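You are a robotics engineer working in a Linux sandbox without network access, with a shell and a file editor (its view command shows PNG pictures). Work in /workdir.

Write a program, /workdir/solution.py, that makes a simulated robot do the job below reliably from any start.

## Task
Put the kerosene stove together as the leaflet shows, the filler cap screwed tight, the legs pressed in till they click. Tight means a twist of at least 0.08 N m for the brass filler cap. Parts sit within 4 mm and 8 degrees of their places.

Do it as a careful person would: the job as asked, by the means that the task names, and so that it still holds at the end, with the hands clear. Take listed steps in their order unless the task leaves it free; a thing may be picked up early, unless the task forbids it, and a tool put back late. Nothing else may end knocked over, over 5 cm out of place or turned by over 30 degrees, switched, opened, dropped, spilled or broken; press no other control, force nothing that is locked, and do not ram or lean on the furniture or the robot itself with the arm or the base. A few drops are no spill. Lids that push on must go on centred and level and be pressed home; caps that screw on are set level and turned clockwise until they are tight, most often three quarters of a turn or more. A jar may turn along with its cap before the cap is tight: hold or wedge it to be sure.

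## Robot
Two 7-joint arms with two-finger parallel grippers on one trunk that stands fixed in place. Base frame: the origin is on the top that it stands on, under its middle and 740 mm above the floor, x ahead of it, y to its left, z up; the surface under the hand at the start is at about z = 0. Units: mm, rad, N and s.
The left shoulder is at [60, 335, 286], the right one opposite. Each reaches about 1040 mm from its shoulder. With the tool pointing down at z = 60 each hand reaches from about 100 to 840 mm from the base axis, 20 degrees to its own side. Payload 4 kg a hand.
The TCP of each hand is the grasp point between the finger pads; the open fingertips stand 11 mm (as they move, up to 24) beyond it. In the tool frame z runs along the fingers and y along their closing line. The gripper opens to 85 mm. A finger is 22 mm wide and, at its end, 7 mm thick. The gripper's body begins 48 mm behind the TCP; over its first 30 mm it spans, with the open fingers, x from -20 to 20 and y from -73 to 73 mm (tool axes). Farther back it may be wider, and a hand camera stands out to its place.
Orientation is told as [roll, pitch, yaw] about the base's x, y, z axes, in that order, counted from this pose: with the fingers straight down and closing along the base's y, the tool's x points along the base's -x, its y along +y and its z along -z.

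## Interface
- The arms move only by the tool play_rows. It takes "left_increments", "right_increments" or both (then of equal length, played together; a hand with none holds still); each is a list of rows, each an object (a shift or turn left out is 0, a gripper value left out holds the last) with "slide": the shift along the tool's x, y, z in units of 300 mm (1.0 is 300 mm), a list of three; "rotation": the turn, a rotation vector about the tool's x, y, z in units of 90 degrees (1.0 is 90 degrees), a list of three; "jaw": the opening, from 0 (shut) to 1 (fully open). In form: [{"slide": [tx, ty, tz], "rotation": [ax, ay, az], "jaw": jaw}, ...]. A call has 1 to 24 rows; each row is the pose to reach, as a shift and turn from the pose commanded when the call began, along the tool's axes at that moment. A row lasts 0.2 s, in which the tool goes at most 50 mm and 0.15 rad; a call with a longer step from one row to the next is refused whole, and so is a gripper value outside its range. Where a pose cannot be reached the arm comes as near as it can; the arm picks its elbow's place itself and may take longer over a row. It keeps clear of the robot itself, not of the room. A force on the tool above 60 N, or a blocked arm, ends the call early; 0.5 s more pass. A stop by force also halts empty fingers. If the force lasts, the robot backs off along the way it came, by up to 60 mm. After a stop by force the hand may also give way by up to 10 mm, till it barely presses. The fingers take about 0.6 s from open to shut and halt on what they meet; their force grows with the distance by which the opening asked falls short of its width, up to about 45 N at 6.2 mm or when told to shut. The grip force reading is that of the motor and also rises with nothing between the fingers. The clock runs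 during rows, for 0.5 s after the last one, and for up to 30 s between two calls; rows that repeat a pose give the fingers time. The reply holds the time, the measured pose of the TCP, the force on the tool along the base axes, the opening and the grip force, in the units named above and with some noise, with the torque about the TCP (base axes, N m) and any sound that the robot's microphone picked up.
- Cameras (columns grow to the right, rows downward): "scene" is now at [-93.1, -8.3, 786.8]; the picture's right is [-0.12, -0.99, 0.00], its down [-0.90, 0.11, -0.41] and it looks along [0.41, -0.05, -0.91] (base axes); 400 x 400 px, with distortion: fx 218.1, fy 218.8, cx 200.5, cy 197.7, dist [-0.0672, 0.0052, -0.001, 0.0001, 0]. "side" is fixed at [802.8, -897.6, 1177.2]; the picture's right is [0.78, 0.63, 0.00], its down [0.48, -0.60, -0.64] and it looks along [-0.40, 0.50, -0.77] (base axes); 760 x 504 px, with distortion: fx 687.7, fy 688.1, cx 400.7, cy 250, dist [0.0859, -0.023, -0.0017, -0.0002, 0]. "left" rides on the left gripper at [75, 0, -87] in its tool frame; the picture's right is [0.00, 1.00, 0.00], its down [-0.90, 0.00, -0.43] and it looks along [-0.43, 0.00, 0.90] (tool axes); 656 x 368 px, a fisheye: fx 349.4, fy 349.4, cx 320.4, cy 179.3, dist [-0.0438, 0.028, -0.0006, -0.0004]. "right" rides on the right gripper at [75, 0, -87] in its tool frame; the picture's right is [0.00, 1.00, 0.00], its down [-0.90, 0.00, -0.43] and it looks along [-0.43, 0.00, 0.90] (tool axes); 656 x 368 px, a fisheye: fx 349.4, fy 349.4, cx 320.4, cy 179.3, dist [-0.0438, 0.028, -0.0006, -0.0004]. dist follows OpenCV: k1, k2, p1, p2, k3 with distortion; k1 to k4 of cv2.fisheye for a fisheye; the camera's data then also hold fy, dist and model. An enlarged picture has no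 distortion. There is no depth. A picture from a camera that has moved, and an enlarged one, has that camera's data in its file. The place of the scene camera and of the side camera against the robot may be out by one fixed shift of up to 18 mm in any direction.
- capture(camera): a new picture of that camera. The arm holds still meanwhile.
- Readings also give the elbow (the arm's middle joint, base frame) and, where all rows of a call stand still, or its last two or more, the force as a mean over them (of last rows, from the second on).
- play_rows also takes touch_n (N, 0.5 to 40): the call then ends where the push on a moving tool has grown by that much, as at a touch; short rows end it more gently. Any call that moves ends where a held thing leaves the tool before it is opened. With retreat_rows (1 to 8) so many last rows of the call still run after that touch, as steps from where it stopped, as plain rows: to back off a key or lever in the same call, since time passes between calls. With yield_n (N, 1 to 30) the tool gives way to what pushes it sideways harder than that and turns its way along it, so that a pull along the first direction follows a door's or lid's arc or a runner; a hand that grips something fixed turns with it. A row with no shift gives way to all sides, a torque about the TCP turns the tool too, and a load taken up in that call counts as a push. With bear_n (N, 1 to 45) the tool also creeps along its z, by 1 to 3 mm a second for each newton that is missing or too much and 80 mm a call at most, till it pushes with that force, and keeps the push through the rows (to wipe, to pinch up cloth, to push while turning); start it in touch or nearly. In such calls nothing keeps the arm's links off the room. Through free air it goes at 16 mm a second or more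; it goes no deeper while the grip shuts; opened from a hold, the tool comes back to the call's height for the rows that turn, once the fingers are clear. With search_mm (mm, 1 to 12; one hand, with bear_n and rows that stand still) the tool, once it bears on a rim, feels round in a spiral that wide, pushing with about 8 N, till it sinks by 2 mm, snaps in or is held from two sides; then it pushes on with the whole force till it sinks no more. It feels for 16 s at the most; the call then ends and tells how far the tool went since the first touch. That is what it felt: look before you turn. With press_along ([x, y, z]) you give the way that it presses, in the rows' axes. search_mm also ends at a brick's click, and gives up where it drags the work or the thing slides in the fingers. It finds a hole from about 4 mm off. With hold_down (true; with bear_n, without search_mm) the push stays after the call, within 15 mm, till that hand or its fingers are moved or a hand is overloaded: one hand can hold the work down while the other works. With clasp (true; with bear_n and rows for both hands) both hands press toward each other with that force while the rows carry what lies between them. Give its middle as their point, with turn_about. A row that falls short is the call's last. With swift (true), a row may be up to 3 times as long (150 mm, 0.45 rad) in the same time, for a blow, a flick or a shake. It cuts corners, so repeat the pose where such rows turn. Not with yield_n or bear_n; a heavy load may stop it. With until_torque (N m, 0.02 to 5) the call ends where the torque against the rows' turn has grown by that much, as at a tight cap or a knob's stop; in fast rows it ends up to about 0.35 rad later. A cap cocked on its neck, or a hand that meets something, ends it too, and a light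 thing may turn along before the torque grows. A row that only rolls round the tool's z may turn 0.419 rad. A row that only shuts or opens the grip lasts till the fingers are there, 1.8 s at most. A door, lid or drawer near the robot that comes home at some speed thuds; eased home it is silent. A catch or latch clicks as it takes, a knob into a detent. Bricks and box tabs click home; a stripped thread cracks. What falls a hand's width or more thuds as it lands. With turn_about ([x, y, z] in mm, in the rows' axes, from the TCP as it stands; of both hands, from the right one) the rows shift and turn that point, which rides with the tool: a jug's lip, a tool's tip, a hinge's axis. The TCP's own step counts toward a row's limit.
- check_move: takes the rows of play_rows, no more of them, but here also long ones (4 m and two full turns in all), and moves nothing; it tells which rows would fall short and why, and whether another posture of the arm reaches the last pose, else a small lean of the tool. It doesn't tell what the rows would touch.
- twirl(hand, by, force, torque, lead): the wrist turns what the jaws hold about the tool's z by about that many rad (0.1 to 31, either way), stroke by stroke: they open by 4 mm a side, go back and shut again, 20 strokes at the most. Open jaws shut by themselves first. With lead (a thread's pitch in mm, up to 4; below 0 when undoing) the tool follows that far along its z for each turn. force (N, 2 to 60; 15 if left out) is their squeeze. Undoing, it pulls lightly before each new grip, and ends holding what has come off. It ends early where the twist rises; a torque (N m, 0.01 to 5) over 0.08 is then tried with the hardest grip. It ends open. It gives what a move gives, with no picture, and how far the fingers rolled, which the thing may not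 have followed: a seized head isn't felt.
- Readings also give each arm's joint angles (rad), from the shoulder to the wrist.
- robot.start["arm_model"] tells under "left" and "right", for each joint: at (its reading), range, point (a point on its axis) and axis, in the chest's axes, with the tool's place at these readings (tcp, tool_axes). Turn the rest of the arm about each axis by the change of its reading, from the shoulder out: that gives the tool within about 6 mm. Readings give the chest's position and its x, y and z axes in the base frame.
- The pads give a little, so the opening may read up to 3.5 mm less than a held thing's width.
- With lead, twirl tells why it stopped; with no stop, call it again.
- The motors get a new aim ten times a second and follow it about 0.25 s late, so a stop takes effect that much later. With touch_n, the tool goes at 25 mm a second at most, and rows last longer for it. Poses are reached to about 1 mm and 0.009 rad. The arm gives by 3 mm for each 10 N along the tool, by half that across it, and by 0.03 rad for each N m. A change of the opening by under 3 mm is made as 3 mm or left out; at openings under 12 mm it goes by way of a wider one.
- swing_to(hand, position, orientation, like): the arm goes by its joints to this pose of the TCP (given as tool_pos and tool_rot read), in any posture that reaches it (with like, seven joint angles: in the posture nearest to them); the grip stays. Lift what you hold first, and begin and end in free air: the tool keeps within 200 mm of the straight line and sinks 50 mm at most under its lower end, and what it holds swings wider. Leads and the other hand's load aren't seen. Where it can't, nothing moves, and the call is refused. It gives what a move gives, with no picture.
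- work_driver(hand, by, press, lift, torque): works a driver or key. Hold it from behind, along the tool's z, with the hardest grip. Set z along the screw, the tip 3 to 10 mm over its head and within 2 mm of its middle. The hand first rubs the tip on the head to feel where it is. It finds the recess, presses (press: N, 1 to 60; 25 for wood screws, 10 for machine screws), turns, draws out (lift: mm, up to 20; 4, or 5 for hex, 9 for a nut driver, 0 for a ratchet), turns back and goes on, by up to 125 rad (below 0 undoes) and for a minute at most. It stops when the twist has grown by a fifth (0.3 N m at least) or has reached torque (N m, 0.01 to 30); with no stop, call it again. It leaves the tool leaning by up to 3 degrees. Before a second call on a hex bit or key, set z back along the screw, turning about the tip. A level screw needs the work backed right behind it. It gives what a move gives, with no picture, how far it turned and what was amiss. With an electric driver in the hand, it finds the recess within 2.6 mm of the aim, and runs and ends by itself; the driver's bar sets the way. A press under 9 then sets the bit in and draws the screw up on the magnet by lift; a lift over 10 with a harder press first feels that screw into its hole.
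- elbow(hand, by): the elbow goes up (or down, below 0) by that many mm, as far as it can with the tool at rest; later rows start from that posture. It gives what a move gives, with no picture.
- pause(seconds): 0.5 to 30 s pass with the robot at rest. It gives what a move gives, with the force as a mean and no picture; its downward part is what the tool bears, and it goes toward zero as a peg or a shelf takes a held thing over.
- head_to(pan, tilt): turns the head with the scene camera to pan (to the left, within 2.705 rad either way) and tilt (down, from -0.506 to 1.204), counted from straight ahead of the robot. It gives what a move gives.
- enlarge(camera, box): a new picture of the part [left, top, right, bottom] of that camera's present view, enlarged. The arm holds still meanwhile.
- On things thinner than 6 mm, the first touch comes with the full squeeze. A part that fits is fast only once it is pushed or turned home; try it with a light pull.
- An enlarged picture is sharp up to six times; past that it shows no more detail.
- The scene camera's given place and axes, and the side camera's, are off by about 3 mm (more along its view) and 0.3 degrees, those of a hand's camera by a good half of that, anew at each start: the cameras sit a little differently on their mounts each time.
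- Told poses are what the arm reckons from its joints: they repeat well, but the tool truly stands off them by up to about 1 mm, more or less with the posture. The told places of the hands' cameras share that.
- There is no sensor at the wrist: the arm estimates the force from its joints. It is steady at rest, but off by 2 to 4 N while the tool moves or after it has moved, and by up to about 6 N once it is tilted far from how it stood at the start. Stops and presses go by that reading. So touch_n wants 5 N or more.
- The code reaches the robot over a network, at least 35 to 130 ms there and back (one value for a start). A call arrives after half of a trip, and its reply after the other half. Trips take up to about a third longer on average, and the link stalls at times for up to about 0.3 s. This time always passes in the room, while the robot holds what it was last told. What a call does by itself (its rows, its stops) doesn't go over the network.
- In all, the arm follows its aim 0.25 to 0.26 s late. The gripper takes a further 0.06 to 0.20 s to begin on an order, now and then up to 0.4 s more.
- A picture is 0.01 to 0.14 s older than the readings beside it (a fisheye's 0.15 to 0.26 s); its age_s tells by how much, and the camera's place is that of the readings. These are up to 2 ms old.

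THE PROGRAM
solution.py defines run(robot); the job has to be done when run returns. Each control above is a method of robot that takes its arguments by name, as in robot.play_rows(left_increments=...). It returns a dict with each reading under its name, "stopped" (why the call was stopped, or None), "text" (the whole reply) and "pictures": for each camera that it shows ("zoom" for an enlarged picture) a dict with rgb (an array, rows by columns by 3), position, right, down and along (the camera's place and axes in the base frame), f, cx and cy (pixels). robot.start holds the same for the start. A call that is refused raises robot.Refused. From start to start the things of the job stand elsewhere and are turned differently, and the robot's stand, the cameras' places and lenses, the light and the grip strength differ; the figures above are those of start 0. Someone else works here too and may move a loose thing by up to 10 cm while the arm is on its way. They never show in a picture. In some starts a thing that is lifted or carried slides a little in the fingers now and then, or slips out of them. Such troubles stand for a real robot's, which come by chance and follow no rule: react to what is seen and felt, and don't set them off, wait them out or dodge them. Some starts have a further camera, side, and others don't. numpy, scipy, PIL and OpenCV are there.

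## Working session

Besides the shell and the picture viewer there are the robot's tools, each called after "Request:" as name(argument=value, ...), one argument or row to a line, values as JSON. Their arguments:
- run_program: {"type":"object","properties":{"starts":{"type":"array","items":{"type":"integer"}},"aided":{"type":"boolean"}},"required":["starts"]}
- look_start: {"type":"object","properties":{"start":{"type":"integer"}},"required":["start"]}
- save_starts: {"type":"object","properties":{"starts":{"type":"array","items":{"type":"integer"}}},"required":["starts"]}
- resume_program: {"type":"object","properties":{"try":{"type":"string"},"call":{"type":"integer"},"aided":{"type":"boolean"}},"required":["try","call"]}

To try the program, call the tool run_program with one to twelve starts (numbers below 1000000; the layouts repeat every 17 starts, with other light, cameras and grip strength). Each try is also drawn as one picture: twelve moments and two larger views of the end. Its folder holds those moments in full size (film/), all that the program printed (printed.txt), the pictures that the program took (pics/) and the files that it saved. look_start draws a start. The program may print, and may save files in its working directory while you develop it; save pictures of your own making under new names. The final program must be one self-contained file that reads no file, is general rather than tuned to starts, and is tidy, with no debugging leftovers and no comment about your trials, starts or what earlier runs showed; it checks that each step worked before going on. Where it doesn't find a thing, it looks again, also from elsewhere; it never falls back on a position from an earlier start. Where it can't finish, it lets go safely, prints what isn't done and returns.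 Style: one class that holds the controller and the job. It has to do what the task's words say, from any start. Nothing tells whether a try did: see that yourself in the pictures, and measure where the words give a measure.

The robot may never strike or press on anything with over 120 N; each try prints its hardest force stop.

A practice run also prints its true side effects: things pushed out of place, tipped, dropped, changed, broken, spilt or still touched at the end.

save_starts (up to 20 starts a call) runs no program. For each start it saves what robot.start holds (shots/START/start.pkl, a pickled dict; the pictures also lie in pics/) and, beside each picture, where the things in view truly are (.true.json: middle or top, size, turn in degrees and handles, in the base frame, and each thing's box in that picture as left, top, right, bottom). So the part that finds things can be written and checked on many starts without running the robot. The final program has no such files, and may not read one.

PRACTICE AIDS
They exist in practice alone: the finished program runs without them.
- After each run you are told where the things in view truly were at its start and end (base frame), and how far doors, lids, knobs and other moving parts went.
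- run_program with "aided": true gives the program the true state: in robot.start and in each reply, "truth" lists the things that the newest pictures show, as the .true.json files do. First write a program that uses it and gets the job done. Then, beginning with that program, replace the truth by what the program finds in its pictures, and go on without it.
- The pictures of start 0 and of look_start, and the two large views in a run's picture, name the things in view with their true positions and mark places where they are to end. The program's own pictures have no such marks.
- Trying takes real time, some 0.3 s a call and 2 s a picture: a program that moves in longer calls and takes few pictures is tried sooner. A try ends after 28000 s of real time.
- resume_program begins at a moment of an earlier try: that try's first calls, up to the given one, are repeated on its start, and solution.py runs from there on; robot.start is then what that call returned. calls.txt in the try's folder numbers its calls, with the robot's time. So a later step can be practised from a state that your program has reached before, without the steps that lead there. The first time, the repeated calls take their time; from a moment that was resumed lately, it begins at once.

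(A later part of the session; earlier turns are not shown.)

Request:
run_program(
  starts=[39,40,41,42,43,44,45,46,47,48],
  aided=false,
)

```text
start 39: the program did not end by itself; ended at 120 s after 51 calls; force stops 0; side effects: none; picture: runs/035_start39/film.png
truly, at the start (base frame, mm): stiff wick middle [241.0, 346.0, 33.0], turned -66.0 degrees; stiff wick middle [278.0, 362.0, 33.0], turned -66.0 degrees; stiff wick middle [257.0, 309.0, 33.0], turned -66.0 degrees; stiff wick middle [293.0, 325.0, 33.0], turned -66.0 degrees; stiff wick middle [273.0, 273.0, 33.0], turned -66.0 degrees; stiff wick middle [309.0, 289.0, 33.0], turned -66.0 degrees; narrow flame tube middle [443.0, 310.0, 40.0], turned 64.0 degrees; brass flame spreader middle [512.0, 500.0, 13.0], turned 110.0 degrees; wide flame tube middle [574.0, 391.0, 44.0], turned 22.0 degrees; stove top ring middle [377.0, -136.0, 8.0], turned -90.0 degrees; iron pot rest middle [338.0, -389.0, 15.0], turned -149.0 degrees; iron pot rest middle [203.0, -238.0, 15.0], turned -95.0 degrees; iron pot rest middle [256.0, -324.0, 15.0], turned 81.0 degrees; brass filler cap middle [115.0, 393.0, 9.0], turned 3.0 degrees; stove leg middle [184.0, -48.0, 74.0], turned -83.0 degrees; stove leg middle [190.0, -93.0, 74.0], turned -83.0 degrees
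truly, at the end (base frame, mm): stiff wick middle [241.0, 346.0, 33.0], turned -66.0 degrees; stiff wick middle [278.0, 362.0, 33.0], turned -66.0 degrees; stiff wick middle [257.0, 309.0, 33.0], turned -66.0 degrees; stiff wick middle [293.0, 325.0, 33.0], turned -66.0 degrees; stiff wick middle [273.0, 273.0, 33.0], turned -66.0 degrees; stiff wick middle [309.0, 289.0, 33.0], turned -66.0 degrees; narrow flame tube middle [443.0, 310.0, 40.0], turned 64.0 degrees; brass flame spreader middle [512.0, 500.0, 13.0], turned 110.0 degrees; wide flame tube middle [574.0, 391.0, 44.0], turned 22.0 degrees; stove top ring middle [377.0, -136.0, 8.0], turned -90.0 degrees; iron pot rest middle [338.0, -389.0, 15.0], turned -149.0 degrees; iron pot rest middle [203.0, -238.0, 15.0], turned -95.0 degrees; iron pot rest middle [256.0, -324.0, 15.0], turned 81.0 degrees; brass filler cap middle [115.0, 393.0, 9.0], turned 3.0 degrees; stove leg middle [184.0, -48.0, 74.0], turned -83.0 degrees; stove leg middle [190.0, -93.0, 74.0], turned -83.0 degrees

start 40: the program ran to its end; ended at 1392 s after 754 calls; force stops 0; side effects: none; picture: runs/035_start40/film.png
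truly, at the start (base frame, mm): stiff wick middle [164.0, 323.0, 33.0], turned -125.0 degrees; stiff wick middle [196.0, 300.0, 33.0], turned -125.0 degrees; stiff wick middle [141.0, 291.0, 33.0], turned -125.0 degrees; stiff wick middle [173.0, 268.0, 33.0], turned -125.0 degrees; stiff wick middle [118.0, 258.0, 33.0], turned -125.0 degrees; stiff wick middle [150.0, 235.0, 33.0], turned -125.0 degrees; narrow flame tube middle [384.0, 289.0, 40.0], turned -144.0 degrees; brass flame spreader middle [41.0, 431.0, 13.0], turned -43.0 degrees; wide flame tube middle [363.0, 406.0, 44.0], turned 55.0 degrees; stove top ring middle [341.0, -101.0, 8.0], turned -90.0 degrees; iron pot rest middle [177.0, -323.0, 15.0], turned 141.0 degrees; iron pot rest middle [29.0, -106.0, 15.0], turned -41.0 degrees; iron pot rest middle [121.0, -211.0, 15.0], turned -66.0 degrees; brass filler cap middle [138.0, 520.0, 9.0], turned -96.0 degrees; stove leg middle [146.0, 23.0, 74.0], turned -119.0 degrees; stove leg middle [124.0, -17.0, 74.0], turned -119.0 degrees
truly, at the end (base frame, mm): stiff wick middle [285.0, 117.0, 79.0], turned -59.0 degrees; stiff wick middle [255.0, 100.0, 79.0], turned -139.0 degrees; stiff wick middle [255.0, 168.0, 79.0], turned -135.0 degrees; stiff wick middle [226.0, 151.0, 79.0], turned -105.0 degrees; stiff wick middle [285.0, 151.0, 79.0], turned -134.0 degrees; narrow flame tube middle [256.0, 134.0, 119.0], turned 172.0 degrees; brass flame spreader middle [256.0, 133.0, 165.0], turned 137.0 degrees; wide flame tube middle [255.0, 134.0, 123.0], turned -6.0 degrees; stove top ring middle [255.0, 134.0, 184.0], turned 30.0 degrees; iron pot rest middle [286.0, 82.0, 197.0], turned -60.0 degrees; iron pot rest middle [286.0, 186.0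, 197.0], turned 60.0 degrees; iron pot rest middle [195.0, 134.0, 197.0], turned 180.0 degrees; brass filler cap middle [169.0, 134.0, 59.0], turned -177.0 degrees; stove leg middle [330.0, 134.0, 120.0], turned -149.0 degrees; stove leg middle [218.0, 199.0, 120.0], turned -30.0 degrees; stove leg middle [218.0, 69.0, 120.0], turned 165.0 degrees
the wick is not where it was
no wick block is where one seemed to be
The stove is together.

start 41: the program ran to its end; ended at 1127 s after 615 calls; force stops 0; side effects: none; picture: runs/035_start41/film.png
truly, at the start (base frame, mm): stiff wick middle [352.0, 198.0, 33.0], turned -92.0 degrees; stiff wick middle [392.0, 197.0, 33.0], turned -92.0 degrees; stiff wick middle [351.0, 158.0, 33.0], turned -92.0 degrees; stiff wick middle [391.0, 157.0, 33.0], turned -92.0 degrees; stiff wick middle [349.0, 118.0, 33.0], turned -92.0 degrees; stiff wick middle [389.0, 117.0, 33.0], turned -92.0 degrees; narrow flame tube middle [524.0, 45.0, 40.0], turned 115.0 degrees; brass flame spreader middle [212.0, 415.0, 13.0], turned 4.0 degrees; wide flame tube middle [524.0, 216.0, 44.0], turned 144.0 degrees; stove top ring middle [377.0, -278.0, 8.0], turned -90.0 degrees; iron pot rest middle [130.0, -139.0, 15.0], turned 108.0 degrees; iron pot rest middle [306.0, -504.0, 15.0], turned 9.0 degrees; iron pot rest middle [225.0, -414.0, 15.0], turned 156.0 degrees; brass filler cap middle [93.0, 85.0, 9.0], turned -23.0 degrees; stove leg middle [161.0, -229.0, 74.0], turned -57.0 degrees; stove leg middle [186.0, -266.0, 74.0], turned -57.0 degrees
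truly, at the end (base frame, mm): stiff wick middle [292.0, -77.0, 79.0], turned -135.0 degrees; stiff wick middle [321.0, -59.0, 79.0], turned -120.0 degrees; stiff wick middle [262.0, -26.0, 79.0], turned -121.0 degrees; stiff wick middle [262.0, -60.0, 79.0], turned -121.0 degrees; stiff wick middle [321.0, -26.0, 79.0], turned -106.0 degrees; stiff wick middle [292.0, -9.0, 79.0], turned -121.0 degrees; narrow flame tube middle [292.0, -43.0, 119.0], turned 85.0 degrees; brass flame spreader middle [292.0, -43.0, 165.0], turned 78.0 degrees; wide flame tube middle [292.0, -44.0, 123.0], turned 96.0 degrees; stove top ring middle [292.0, -43.0, 184.0], turned -90.0 degrees; iron pot rest middle [323.0, 9.0, 197.0], turned 59.0 degrees; iron pot rest middle [322.0, -96.0, 197.0], turned -61.0 degrees; iron pot rest middle [232.0, -42.0, 197.0], turned 180.0 degrees; brass filler cap middle [206.0, -42.0, 59.0], turned -96.0 degrees; stove leg middle [367.0, -43.0, 120.0], turned 14.0 degrees; stove leg middle [255.0, 23.0, 120.0], turned 75.0 degrees
The stove is together.

start 42: the program ran to its end; ended at 2252 s after 1001 calls; force stops 0; side effects: none; picture: runs/035_start42/film.png
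truly, at the start (base frame, mm): stiff wick middle [103.0, 250.0, 33.0], turned -74.0 degrees; stiff wick middle [142.0, 261.0, 33.0], turned -74.0 degrees; stiff wick middle [114.0, 212.0, 33.0], turned -74.0 degrees; stiff wick middle [153.0, 223.0, 33.0], turned -74.0 degrees; stiff wick middle [125.0, 174.0, 33.0], turned -74.0 degrees; stiff wick middle [164.0, 185.0, 33.0], turned -74.0 degrees; narrow flame tube middle [413.0, 212.0, 40.0], turned 69.0 degrees; brass flame spreader middle [248.0, 500.0, 13.0], turned 113.0 degrees; wide flame tube middle [402.0, 384.0, 44.0], turned -47.0 degrees; stove top ring middle [377.0, -207.0, 8.0], turned -90.0 degrees; iron pot rest middle [227.0, -326.0, 15.0], turned 128.0 degrees; iron pot rest middle [386.0, -450.0, 15.0], turned -13.0 degrees; iron pot rest middle [295.0, -440.0, 15.0], turned 16.0 degrees; brass filler cap middle [179.0, 398.0, 9.0], turned -131.0 degrees; stove leg middle [216.0, -149.0, 74.0], turned -107.0 degrees; stove leg middle [203.0, -192.0, 74.0], turned -107.0 degrees
truly, at the end (base frame, mm): stiff wick middle [321.0, 12.0, 79.0], turned -60.0 degrees; stiff wick middle [291.0, -5.0, 79.0], turned 30.0 degrees; stiff wick middle [262.0, 12.0, 79.0], turned -105.0 degrees; stiff wick middle [262.0, 45.0, 79.0], turned -86.0 degrees; stiff wick middle [291.0, 62.0, 79.0], turned -90.0 degrees; stiff wick middle [320.0, 45.0, 79.0], turned -90.0 degrees; narrow flame tube middle [291.0, 28.0, 119.0], turned 38.0 degrees; brass flame spreader middle [291.0, 29.0, 165.0], turned 54.0 degrees; wide flame tube middle [290.0, 29.0, 123.0], turned -105.0 degrees; stove top ring middle [291.0, 28.0, 184.0], turned 29.0 degrees; iron pot rest middle [323.0, 81.0, 197.0], turned 59.0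 degrees; iron pot rest middle [321.0, -25.0, 197.0], turned -61.0 degrees; iron pot rest middle [231.0, 30.0, 197.0], turned 179.0 degrees; brass filler cap middle [205.0, 28.0, 59.0], turned -78.0 degrees; stove leg middle [366.0, 28.0, 120.0], turned 30.0 degrees; stove leg middle [253.0, 93.0, 120.0], turned 75.0 degrees
the wide tube slipped out of the left hand
the ring slipped out of the left hand
the ring is not where it was
the ring is not where it was
the ring does not sit in the hand as it did
the ring cannot be put there as it is held
the ring cannot be put there as it is held
the ring cannot be put there as it is held
the ring cannot be put there as it is held
The stove is together.

start 43: the program ran to its end; ended at 1196 s after 656 calls; force stops 0; side effects: none; picture: runs/035_start43/film.png
truly, at the start (base frame, mm): stiff wick middle [280.0, 306.0, 33.0], turned -110.0 degrees; stiff wick middle [317.0, 292.0, 33.0], turned -110.0 degrees; stiff wick middle [266.0, 269.0, 33.0], turned -110.0 degrees; stiff wick middle [303.0, 255.0, 33.0], turned -110.0 degrees; stiff wick middle [252.0, 231.0, 33.0], turned -110.0 degrees; stiff wick middle [289.0, 217.0, 33.0], turned -110.0 degrees; narrow flame tube middle [318.0, 422.0, 40.0], turned 163.0 degrees; brass flame spreader middle [451.0, 390.0, 13.0], turned 71.0 degrees; wide flame tube middle [533.0, 204.0, 44.0], turned -140.0 degrees; stove top ring middle [377.0, -207.0, 8.0], turned -90.0 degrees; iron pot rest middle [155.0, -222.0, 15.0], turned 145.0 degrees; iron pot rest middle [145.0, -85.0, 15.0], turned 112.0 degrees; iron pot rest middle [228.0, -440.0, 15.0], turned -134.0 degrees; brass filler cap middle [140.0, 359.0, 9.0], turned -18.0 degrees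; stove leg middle [235.0, -143.0, 74.0], turned -89.0 degrees; stove leg middle [235.0, -188.0, 74.0], turned -89.0 degrees
truly, at the end (base frame, mm): stiff wick middle [321.0, 11.0, 79.0], turned -135.0 degrees; stiff wick middle [291.0, -5.0, 79.0], turned -120.0 degrees; stiff wick middle [262.0, 12.0, 79.0], turned -120.0 degrees; stiff wick middle [262.0, 46.0, 79.0], turned -120.0 degrees; stiff wick middle [291.0, 62.0, 79.0], turned -120.0 degrees; stiff wick middle [320.0, 46.0, 79.0], turned -120.0 degrees; narrow flame tube middle [291.0, 27.0, 119.0], turned 88.0 degrees; brass flame spreader middle [291.0, 28.0, 165.0], turned 12.0 degrees; wide flame tube middle [292.0, 27.0, 123.0], turned 177.0 degrees; stove top ring middle [291.0, 28.0, 184.0], turned -90.0 degrees; iron pot rest middle [231.0, 28.0, 197.0], turned 180.0 degrees; iron pot rest middle [322.0, 80.0, 197.0], turned 59.0 degrees; iron pot rest middle [322.0, -24.0, 197.0], turned -60.0 degrees; brass filler cap middle [205.0, 28.0, 59.0], turned -28.0 degrees; stove leg middle [366.0, 28.0, 120.0], turned 30.0 degrees; stove leg middle [254.0, 93.0, 120.0], turned 75.0 degrees
The stove is together.

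start 44: the program ran to its end; ended at 1365 s after 740 calls; force stops 0; side effects: none; picture: runs/035_start44/film.png
truly, at the start (base frame, mm): stiff wick middle [113.0, -4.0, 33.0], turned -82.0 degrees; stiff wick middle [152.0, 2.0, 33.0], turned -82.0 degrees; stiff wick middle [118.0, -44.0, 33.0], turned -82.0 degrees; stiff wick middle [158.0, -38.0, 33.0], turned -82.0 degrees; stiff wick middle [124.0, -83.0, 33.0], turned -82.0 degrees; stiff wick middle [163.0, -78.0, 33.0], turned -82.0 degrees; narrow flame tube middle [466.0, -88.0, 40.0], turned 52.0 degrees; brass flame spreader middle [269.0, 146.0, 13.0], turned -49.0 degrees; wide flame tube middle [388.0, 84.0, 44.0], turned -77.0 degrees; stove top ring middle [377.0, -419.0, 8.0], turned -90.0 degrees; iron pot rest middle [284.0, -571.0, 15.0], turned 108.0 degrees; iron pot rest middle [32.0, -421.0, 15.0], turned 152.0 degrees; iron pot rest middle [249.0, -624.0, 15.0], turned 85.0 degrees; brass filler cap middle [50.0, 86.0, 9.0], turned -71.0 degrees; stove leg middle [206.0, -350.0, 74.0], turned -71.0 degrees; stove leg middle [220.0, -393.0, 74.0], turned -71.0 degrees
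truly, at the end (base frame, mm): stiff wick middle [321.0, -201.0, 79.0], turned 44.0 degrees; stiff wick middle [292.0, -218.0, 79.0], turned -75.0 degrees; stiff wick middle [262.0, -201.0, 79.0], turned -46.0 degrees; stiff wick middle [292.0, -149.0, 79.0], turned -75.0 degrees; stiff wick middle [262.0, -167.0, 79.0], turned -76.0 degrees; stiff wick middle [321.0, -167.0, 79.0], turned -50.0 degrees; narrow flame tube middle [291.0, -184.0, 119.0], turned 36.0 degrees; brass flame spreader middle [292.0, -184.0, 165.0], turned -79.0 degrees; wide flame tube middle [292.0, -183.0, 123.0], turned -76.0 degrees; stove top ring middle [292.0, -184.0, 184.0], turned -90.0 degrees; iron pot rest middle [323.0, -236.0, 197.0], turned -59.0 degrees; iron pot rest middle [231.0, -184.0, 197.0], turned -180.0 degrees; iron pot rest middle [322.0, -132.0, 197.0], turned 60.0 degrees; brass filler cap middle [206.0, -183.0, 59.0], turned -70.0 degrees; stove leg middle [367.0, -184.0, 120.0], turned -105.0 degrees; stove leg middle [255.0, -119.0, 120.0], turned -45.0 degrees
the cap is not where it was
the rest slipped out of the right hand
The stove is together.

start 45: the program ran to its end; ended at 1869 s after 1039 calls; force stops 0; side effects: none; picture: runs/035_start45/film.png
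truly, at the start (base frame, mm): stiff wick middle [175.0, 166.0, 33.0], turned -110.0 degrees; stiff wick middle [213.0, 152.0, 33.0], turned -110.0 degrees; stiff wick middle [162.0, 128.0, 33.0], turned -110.0 degrees; stiff wick middle [199.0, 114.0, 33.0], turned -110.0 degrees; stiff wick middle [148.0, 91.0, 33.0], turned -110.0 degrees; stiff wick middle [185.0, 77.0, 33.0], turned -110.0 degrees; narrow flame tube middle [275.0, 352.0, 40.0], turned 173.0 degrees; brass flame spreader middle [427.0, 380.0, 13.0], turned 133.0 degrees; wide flame tube middle [462.0, 259.0, 44.0], turned -60.0 degrees; stove top ring middle [412.0, -242.0, 8.0], turned -90.0 degrees; iron pot rest middle [323.0, -394.0, 15.0], turned -34.0 degrees; iron pot rest middle [266.0, -432.0, 15.0], turned -47.0 degrees; iron pot rest middle [285.0, -327.0, 15.0], turned -45.0 degrees; brass filler cap middle [357.0, 322.0, 9.0], turned 160.0 degrees; stove leg middle [230.0, -167.0, 74.0], turned -94.0 degrees; stove leg middle [227.0, -211.0, 74.0], turned -94.0 degrees
truly, at the end (base frame, mm): stiff wick middle [354.0, -23.0, 79.0], turned -137.0 degrees; stiff wick middle [296.0, 12.0, 79.0], turned -137.0 degrees; stiff wick middle [324.0, -40.0, 79.0], turned -136.0 degrees; stiff wick middle [325.0, 28.0, 79.0], turned -137.0 degrees; stiff wick middle [295.0, -23.0, 79.0], turned -137.0 degrees; stiff wick middle [355.0, 10.0, 79.0], turned -136.0 degrees; narrow flame tube middle [324.0, -7.0, 119.0], turned 97.0 degrees; brass flame spreader middle [325.0, -7.0, 165.0], turned 58.0 degrees; wide flame tube middle [324.0, -6.0, 123.0], turned -167.0 degrees; stove top ring middle [324.0, -6.0, 184.0], turned -90.0 degrees; iron pot rest middle [354.0, -59.0, 197.0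], turned -60.0 degrees; iron pot rest middle [264.0, -6.0, 197.0], turned 180.0 degrees; iron pot rest middle [355.0, 46.0, 197.0], turned 60.0 degrees; brass filler cap middle [238.0, -5.0, 59.0], turned 120.0 degrees; stove leg middle [399.0, -8.0, 120.0], turned -151.0 degrees; stove leg middle [288.0, 59.0, 120.0], turned 75.0 degrees
the fingers did not shut on the narrow tube
the narrow tube is not where it was
the spreader slipped out of the left hand
the leg cannot be reached
the leg cannot be reached
the leg cannot be reached
the leg cannot be reached
the leg cannot be reached
the ring slipped out of the left hand
the leg cannot be reached
the leg cannot be reached
the rest slipped out of the right hand
the leg cannot be reached
the leg cannot be reached
the rest slipped out of the left hand
The stove is together.

start 46: the program ran to its end; ended at 1111 s after 619 calls; force stops 0; side effects: none; picture: runs/035_start46/film.png
truly, at the start (base frame, mm): stiff wick middle [218.0, 325.0, 33.0], turned -113.0 degrees; stiff wick middle [255.0, 310.0, 33.0], turned -113.0 degrees; stiff wick middle [202.0, 288.0, 33.0], turned -113.0 degrees; stiff wick middle [239.0, 273.0, 33.0], turned -113.0 degrees; stiff wick middle [187.0, 251.0, 33.0], turned -113.0 degrees; stiff wick middle [224.0, 236.0, 33.0], turned -113.0 degrees; narrow flame tube middle [379.0, 237.0, 40.0], turned -128.0 degrees; brass flame spreader middle [326.0, 412.0, 13.0], turned 163.0 degrees; wide flame tube middle [485.0, 334.0, 44.0], turned 131.0 degrees; stove top ring middle [377.0, -207.0, 8.0], turned -90.0 degrees; iron pot rest middle [276.0, -324.0, 15.0], turned -46.0 degrees; iron pot rest middle [237.0, -348.0, 15.0], turned -107.0 degrees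; iron pot rest middle [263.0, -411.0, 15.0], turned 42.0 degrees; brass filler cap middle [286.0, 473.0, 9.0], turned 8.0 degrees; stove leg middle [252.0, -163.0, 74.0], turned -127.0 degrees; stove leg middle [225.0, -199.0, 74.0], turned -127.0 degrees
truly, at the end (base frame, mm): stiff wick middle [322.0, 12.0, 79.0], turned -135.0 degrees; stiff wick middle [292.0, -5.0, 79.0], turned -135.0 degrees; stiff wick middle [262.0, 12.0, 79.0], turned -135.0 degrees; stiff wick middle [263.0, 46.0, 79.0], turned -121.0 degrees; stiff wick middle [293.0, 63.0, 79.0], turned -135.0 degrees; stiff wick middle [322.0, 46.0, 79.0], turned -135.0 degrees; narrow flame tube middle [293.0, 28.0, 119.0], turned -129.0 degrees; brass flame spreader middle [293.0, 28.0, 165.0], turned 88.0 degrees; wide flame tube middle [292.0, 28.0, 123.0], turned 71.0 degrees; stove top ring middle [293.0, 28.0, 184.0], turned -90.0 degrees; iron pot rest middle [323.0, 81.0, 197.0], turned 60.0 degrees; iron pot rest middle [233.0, 28.0, 197.0], turned 180.0 degrees; iron pot rest middle [323.0, -24.0, 197.0], turned -59.0 degrees; brass filler cap middle [206.0, 29.0, 59.0], turned -76.0 degrees; stove leg middle [367.0, 28.0, 120.0], turned -30.0 degrees; stove leg middle [255.0, 94.0, 120.0], turned -44.0 degrees
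The stove is together.

start 47: the program ran to its end; ended at 1113 s after 601 calls; force stops 0; side effects: none; picture: runs/035_start47/film.png
truly, at the start (base frame, mm): stiff wick middle [133.0, 267.0, 33.0], turned -64.0 degrees; stiff wick middle [169.0, 285.0, 33.0], turned -64.0 degrees; stiff wick middle [151.0, 231.0, 33.0], turned -64.0 degrees; stiff wick middle [187.0, 249.0, 33.0], turned -64.0 degrees; stiff wick middle [168.0, 195.0, 33.0], turned -64.0 degrees; stiff wick middle [204.0, 213.0, 33.0], turned -64.0 degrees; narrow flame tube middle [499.0, 313.0, 40.0], turned -49.0 degrees; brass flame spreader middle [522.0, 219.0, 13.0], turned -72.0 degrees; wide flame tube middle [338.0, 381.0, 44.0], turned 57.0 degrees; stove top ring middle [412.0, -171.0, 8.0], turned -90.0 degrees; iron pot rest middle [115.0, -169.0, 15.0], turned 91.0 degrees; iron pot rest middle [406.0, -421.0, 15.0], turned 88.0 degrees; iron pot rest middle [152.0, -238.0, 15.0], turned 169.0 degrees; brass filler cap middle [240.0, 301.0, 9.0], turned -55.0 degrees; stove leg middle [185.0, -42.0, 74.0], turned -91.0 degrees; stove leg middle [184.0, -87.0, 74.0], turned -91.0 degrees
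truly, at the end (base frame, mm): stiff wick middle [355.0, 47.0, 79.0], turned -45.0 degrees; stiff wick middle [327.0, 30.0, 79.0], turned 15.0 degrees; stiff wick middle [297.0, 46.0, 79.0], turned -90.0 degrees; stiff wick middle [297.0, 81.0, 79.0], turned -75.0 degrees; stiff wick middle [326.0, 98.0, 79.0], turned -90.0 degrees; stiff wick middle [356.0, 81.0, 79.0], turned -90.0 degrees; narrow flame tube middle [327.0, 63.0, 119.0], turned -93.0 degrees; brass flame spreader middle [327.0, 63.0, 165.0], turned -103.0 degrees; wide flame tube middle [327.0, 63.0, 123.0], turned -35.0 degrees; stove top ring middle [326.0, 64.0, 184.0], turned -90.0 degrees; iron pot rest middle [357.0, 116.0, 197.0], turned 60.0 degrees; iron pot rest middle [356.0, 11.0, 197.0], turned -60.0 degrees; iron pot rest middle [265.0, 63.0, 197.0], turned 180.0 degrees; brass filler cap middle [240.0, 64.0, 59.0], turned -97.0 degrees; stove leg middle [401.0, 63.0, 120.0], turned 30.0 degrees; stove leg middle [289.0, 128.0, 120.0], turned 75.0 degrees
The stove is together.

start 48: the program ran to its end; ended at 1144 s after 615 calls; force stops 0; side effects: none; picture: runs/035_start48/film.png
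truly, at the start (base frame, mm): stiff wick middle [106.0, 249.0, 33.0], turned -117.0 degrees; stiff wick middle [142.0, 232.0, 33.0], turned -117.0 degrees; stiff wick middle [89.0, 214.0, 33.0], turned -117.0 degrees; stiff wick middle [124.0, 196.0, 33.0], turned -117.0 degrees; stiff wick middle [71.0, 178.0, 33.0], turned -117.0 degrees; stiff wick middle [106.0, 160.0, 33.0], turned -117.0 degrees; narrow flame tube middle [421.0, 201.0, 40.0], turned 154.0 degrees; brass flame spreader middle [255.0, 348.0, 13.0], turned -44.0 degrees; wide flame tube middle [388.0, 332.0, 44.0], turned 141.0 degrees; stove top ring middle [377.0, -207.0, 8.0], turned -90.0 degrees; iron pot rest middle [262.0, -423.0, 15.0], turned -33.0 degrees; iron pot rest middle [143.0, -281.0, 15.0], turned 172.0 degrees; iron pot rest middle [214.0, -303.0, 15.0], turned 24.0 degrees; brass filler cap middle [487.0, 439.0, 9.0], turned -156.0 degrees; stove leg middle [134.0, -96.0, 74.0], turned -109.0 degrees; stove leg middle [120.0, -138.0, 74.0], turned -109.0 degrees
truly, at the end (base frame, mm): stiff wick middle [321.0, 12.0, 79.0], turned -106.0 degrees; stiff wick middle [262.0, 46.0, 79.0], turned -135.0 degrees; stiff wick middle [291.0, -6.0, 79.0], turned 15.0 degrees; stiff wick middle [291.0, 62.0, 79.0], turned -136.0 degrees; stiff wick middle [262.0, 11.0, 79.0], turned -150.0 degrees; stiff wick middle [321.0, 46.0, 79.0], turned -149.0 degrees; narrow flame tube middle [291.0, 27.0, 119.0], turned 123.0 degrees; brass flame spreader middle [291.0, 27.0, 165.0], turned -59.0 degrees; wide flame tube middle [291.0, 28.0, 123.0], turned 78.0 degrees; stove top ring middle [291.0, 28.0, 184.0], turned -90.0 degrees; iron pot rest middle [321.0, -24.0, 197.0], turned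 -61.0 degrees; iron pot rest middle [231.0, 28.0, 197.0], turned -180.0 degrees; iron pot rest middle [322.0, 81.0, 197.0], turned 60.0 degrees; brass filler cap middle [205.0, 28.0, 59.0], turned 115.0 degrees; stove leg middle [366.0, 28.0, 120.0], turned 14.0 degrees; stove leg middle [254.0, 93.0, 120.0], turned 76.0 degrees
The stove is together.
```

```bash
cd /workdir/runs/035_start39; ls -la --time-style=full-iso . | head -20; cat printed.txt; tail -14 calls.txt; ls -la --time-style=full-iso pics | tail -6; ls -ld --time-style=full-iso /workdir/runs/035_*; free -m; nproc; cat /sys/fs/cgroup/memory.max /sys/fs/cgroup/memory.events 2>/dev/null
```

```text
total 1332
drwxr-xr-x  4 agent agent    4096 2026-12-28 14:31:54.088321335 +0000 .
drwxr-xr-x 97 agent agent    4096 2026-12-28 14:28:32.740313976 +0000 ..
-rw-r--r--  1 agent agent     919 1970-01-01 00:00:00.000000000 +0000 calls.txt
drwxr-xr-x  2 agent agent    4096 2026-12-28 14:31:54.080321335 +0000 film
-rw-r--r--  1 agent agent 1222411 1970-01-01 00:00:00.000000000 +0000 film.png
drwxr-xr-x  2 agent agent    4096 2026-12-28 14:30:11.718848445 +0000 pics
-rw-r--r--  1 agent agent       0 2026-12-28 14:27:44.832002000 +0000 printed.txt
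-rw-r--r--  1 agent agent  116964 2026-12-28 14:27:44.428659314 +0000 solution.py
38 78.8 s enlarge
39 89.1 s swing_to
40 92.0 s swing_to
41 97.2 s swing_to
42 98.3 s pause
43 98.4 s enlarge
44 102.2 s swing_to
45 103.5 s swing_to
46 104.6 s pause
47 104.7 s enlarge
48 111.6 s swing_to
49 112.7 s pause
50 112.8 s enlarge
51 119.9 s swing_to
-rw-r--r-- 1 agent agent    195 1970-01-01 00:00:00.000000000 +0000 055_zoom.json
-rw-r--r-- 1 agent agent 512303 1970-01-01 00:00:00.000000000 +0000 055_zoom.png
-rw-r--r-- 1 agent agent    196 1970-01-01 00:00:00.000000000 +0000 060_zoom.json
-rw-r--r-- 1 agent agent 516150 1970-01-01 00:00:00.000000000 +0000 060_zoom.png
-rw-r--r-- 1 agent agent    197 1970-01-01 00:00:00.000000000 +0000 064_zoom.json
-rw-r--r-- 1 agent agent 509990 1970-01-01 00:00:00.000000000 +0000 064_zoom.png
drwxr-xr-x 4 agent agent 4096 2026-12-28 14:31:54.088321335 +0000 /workdir/runs/035_start39
drwxr-xr-x 4 agent agent 4096 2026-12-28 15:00:41.188384459 +0000 /workdir/runs/035_start40
drwxr-xr-x 4 agent agent 4096 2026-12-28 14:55:52.316373901 +0000 /workdir/runs/035_start41
drwxr-xr-x 4 agent agent 4096 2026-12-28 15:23:02.716433491 +0000 /workdir/runs/035_start42
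drwxr-xr-x 4 agent agent 4096 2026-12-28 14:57:05.732376584 +0000 /workdir/runs/035_start43
drwxr-xr-x 4 agent agent 4096 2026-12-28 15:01:00.908385180 +0000 /workdir/runs/035_start44
drwxr-xr-x 4 agent agent 4096 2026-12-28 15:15:21.500416634 +0000 /workdir/runs/035_start45
drwxr-xr-x 4 agent agent 4096 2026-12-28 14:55:03.844372129 +0000 /workdir/runs/035_start46
drwxr-xr-x 4 agent agent 4096 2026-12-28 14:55:16.076372576 +0000 /workdir/runs/035_start47
drwxr-xr-x 4 agent agent 4096 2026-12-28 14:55:50.096373820 +0000 /workdir/runs/035_start48
               total        used        free      shared  buff/cache   available
Mem:            3984         355        3630          13         241        3629
Swap:              0           0           0
2
```

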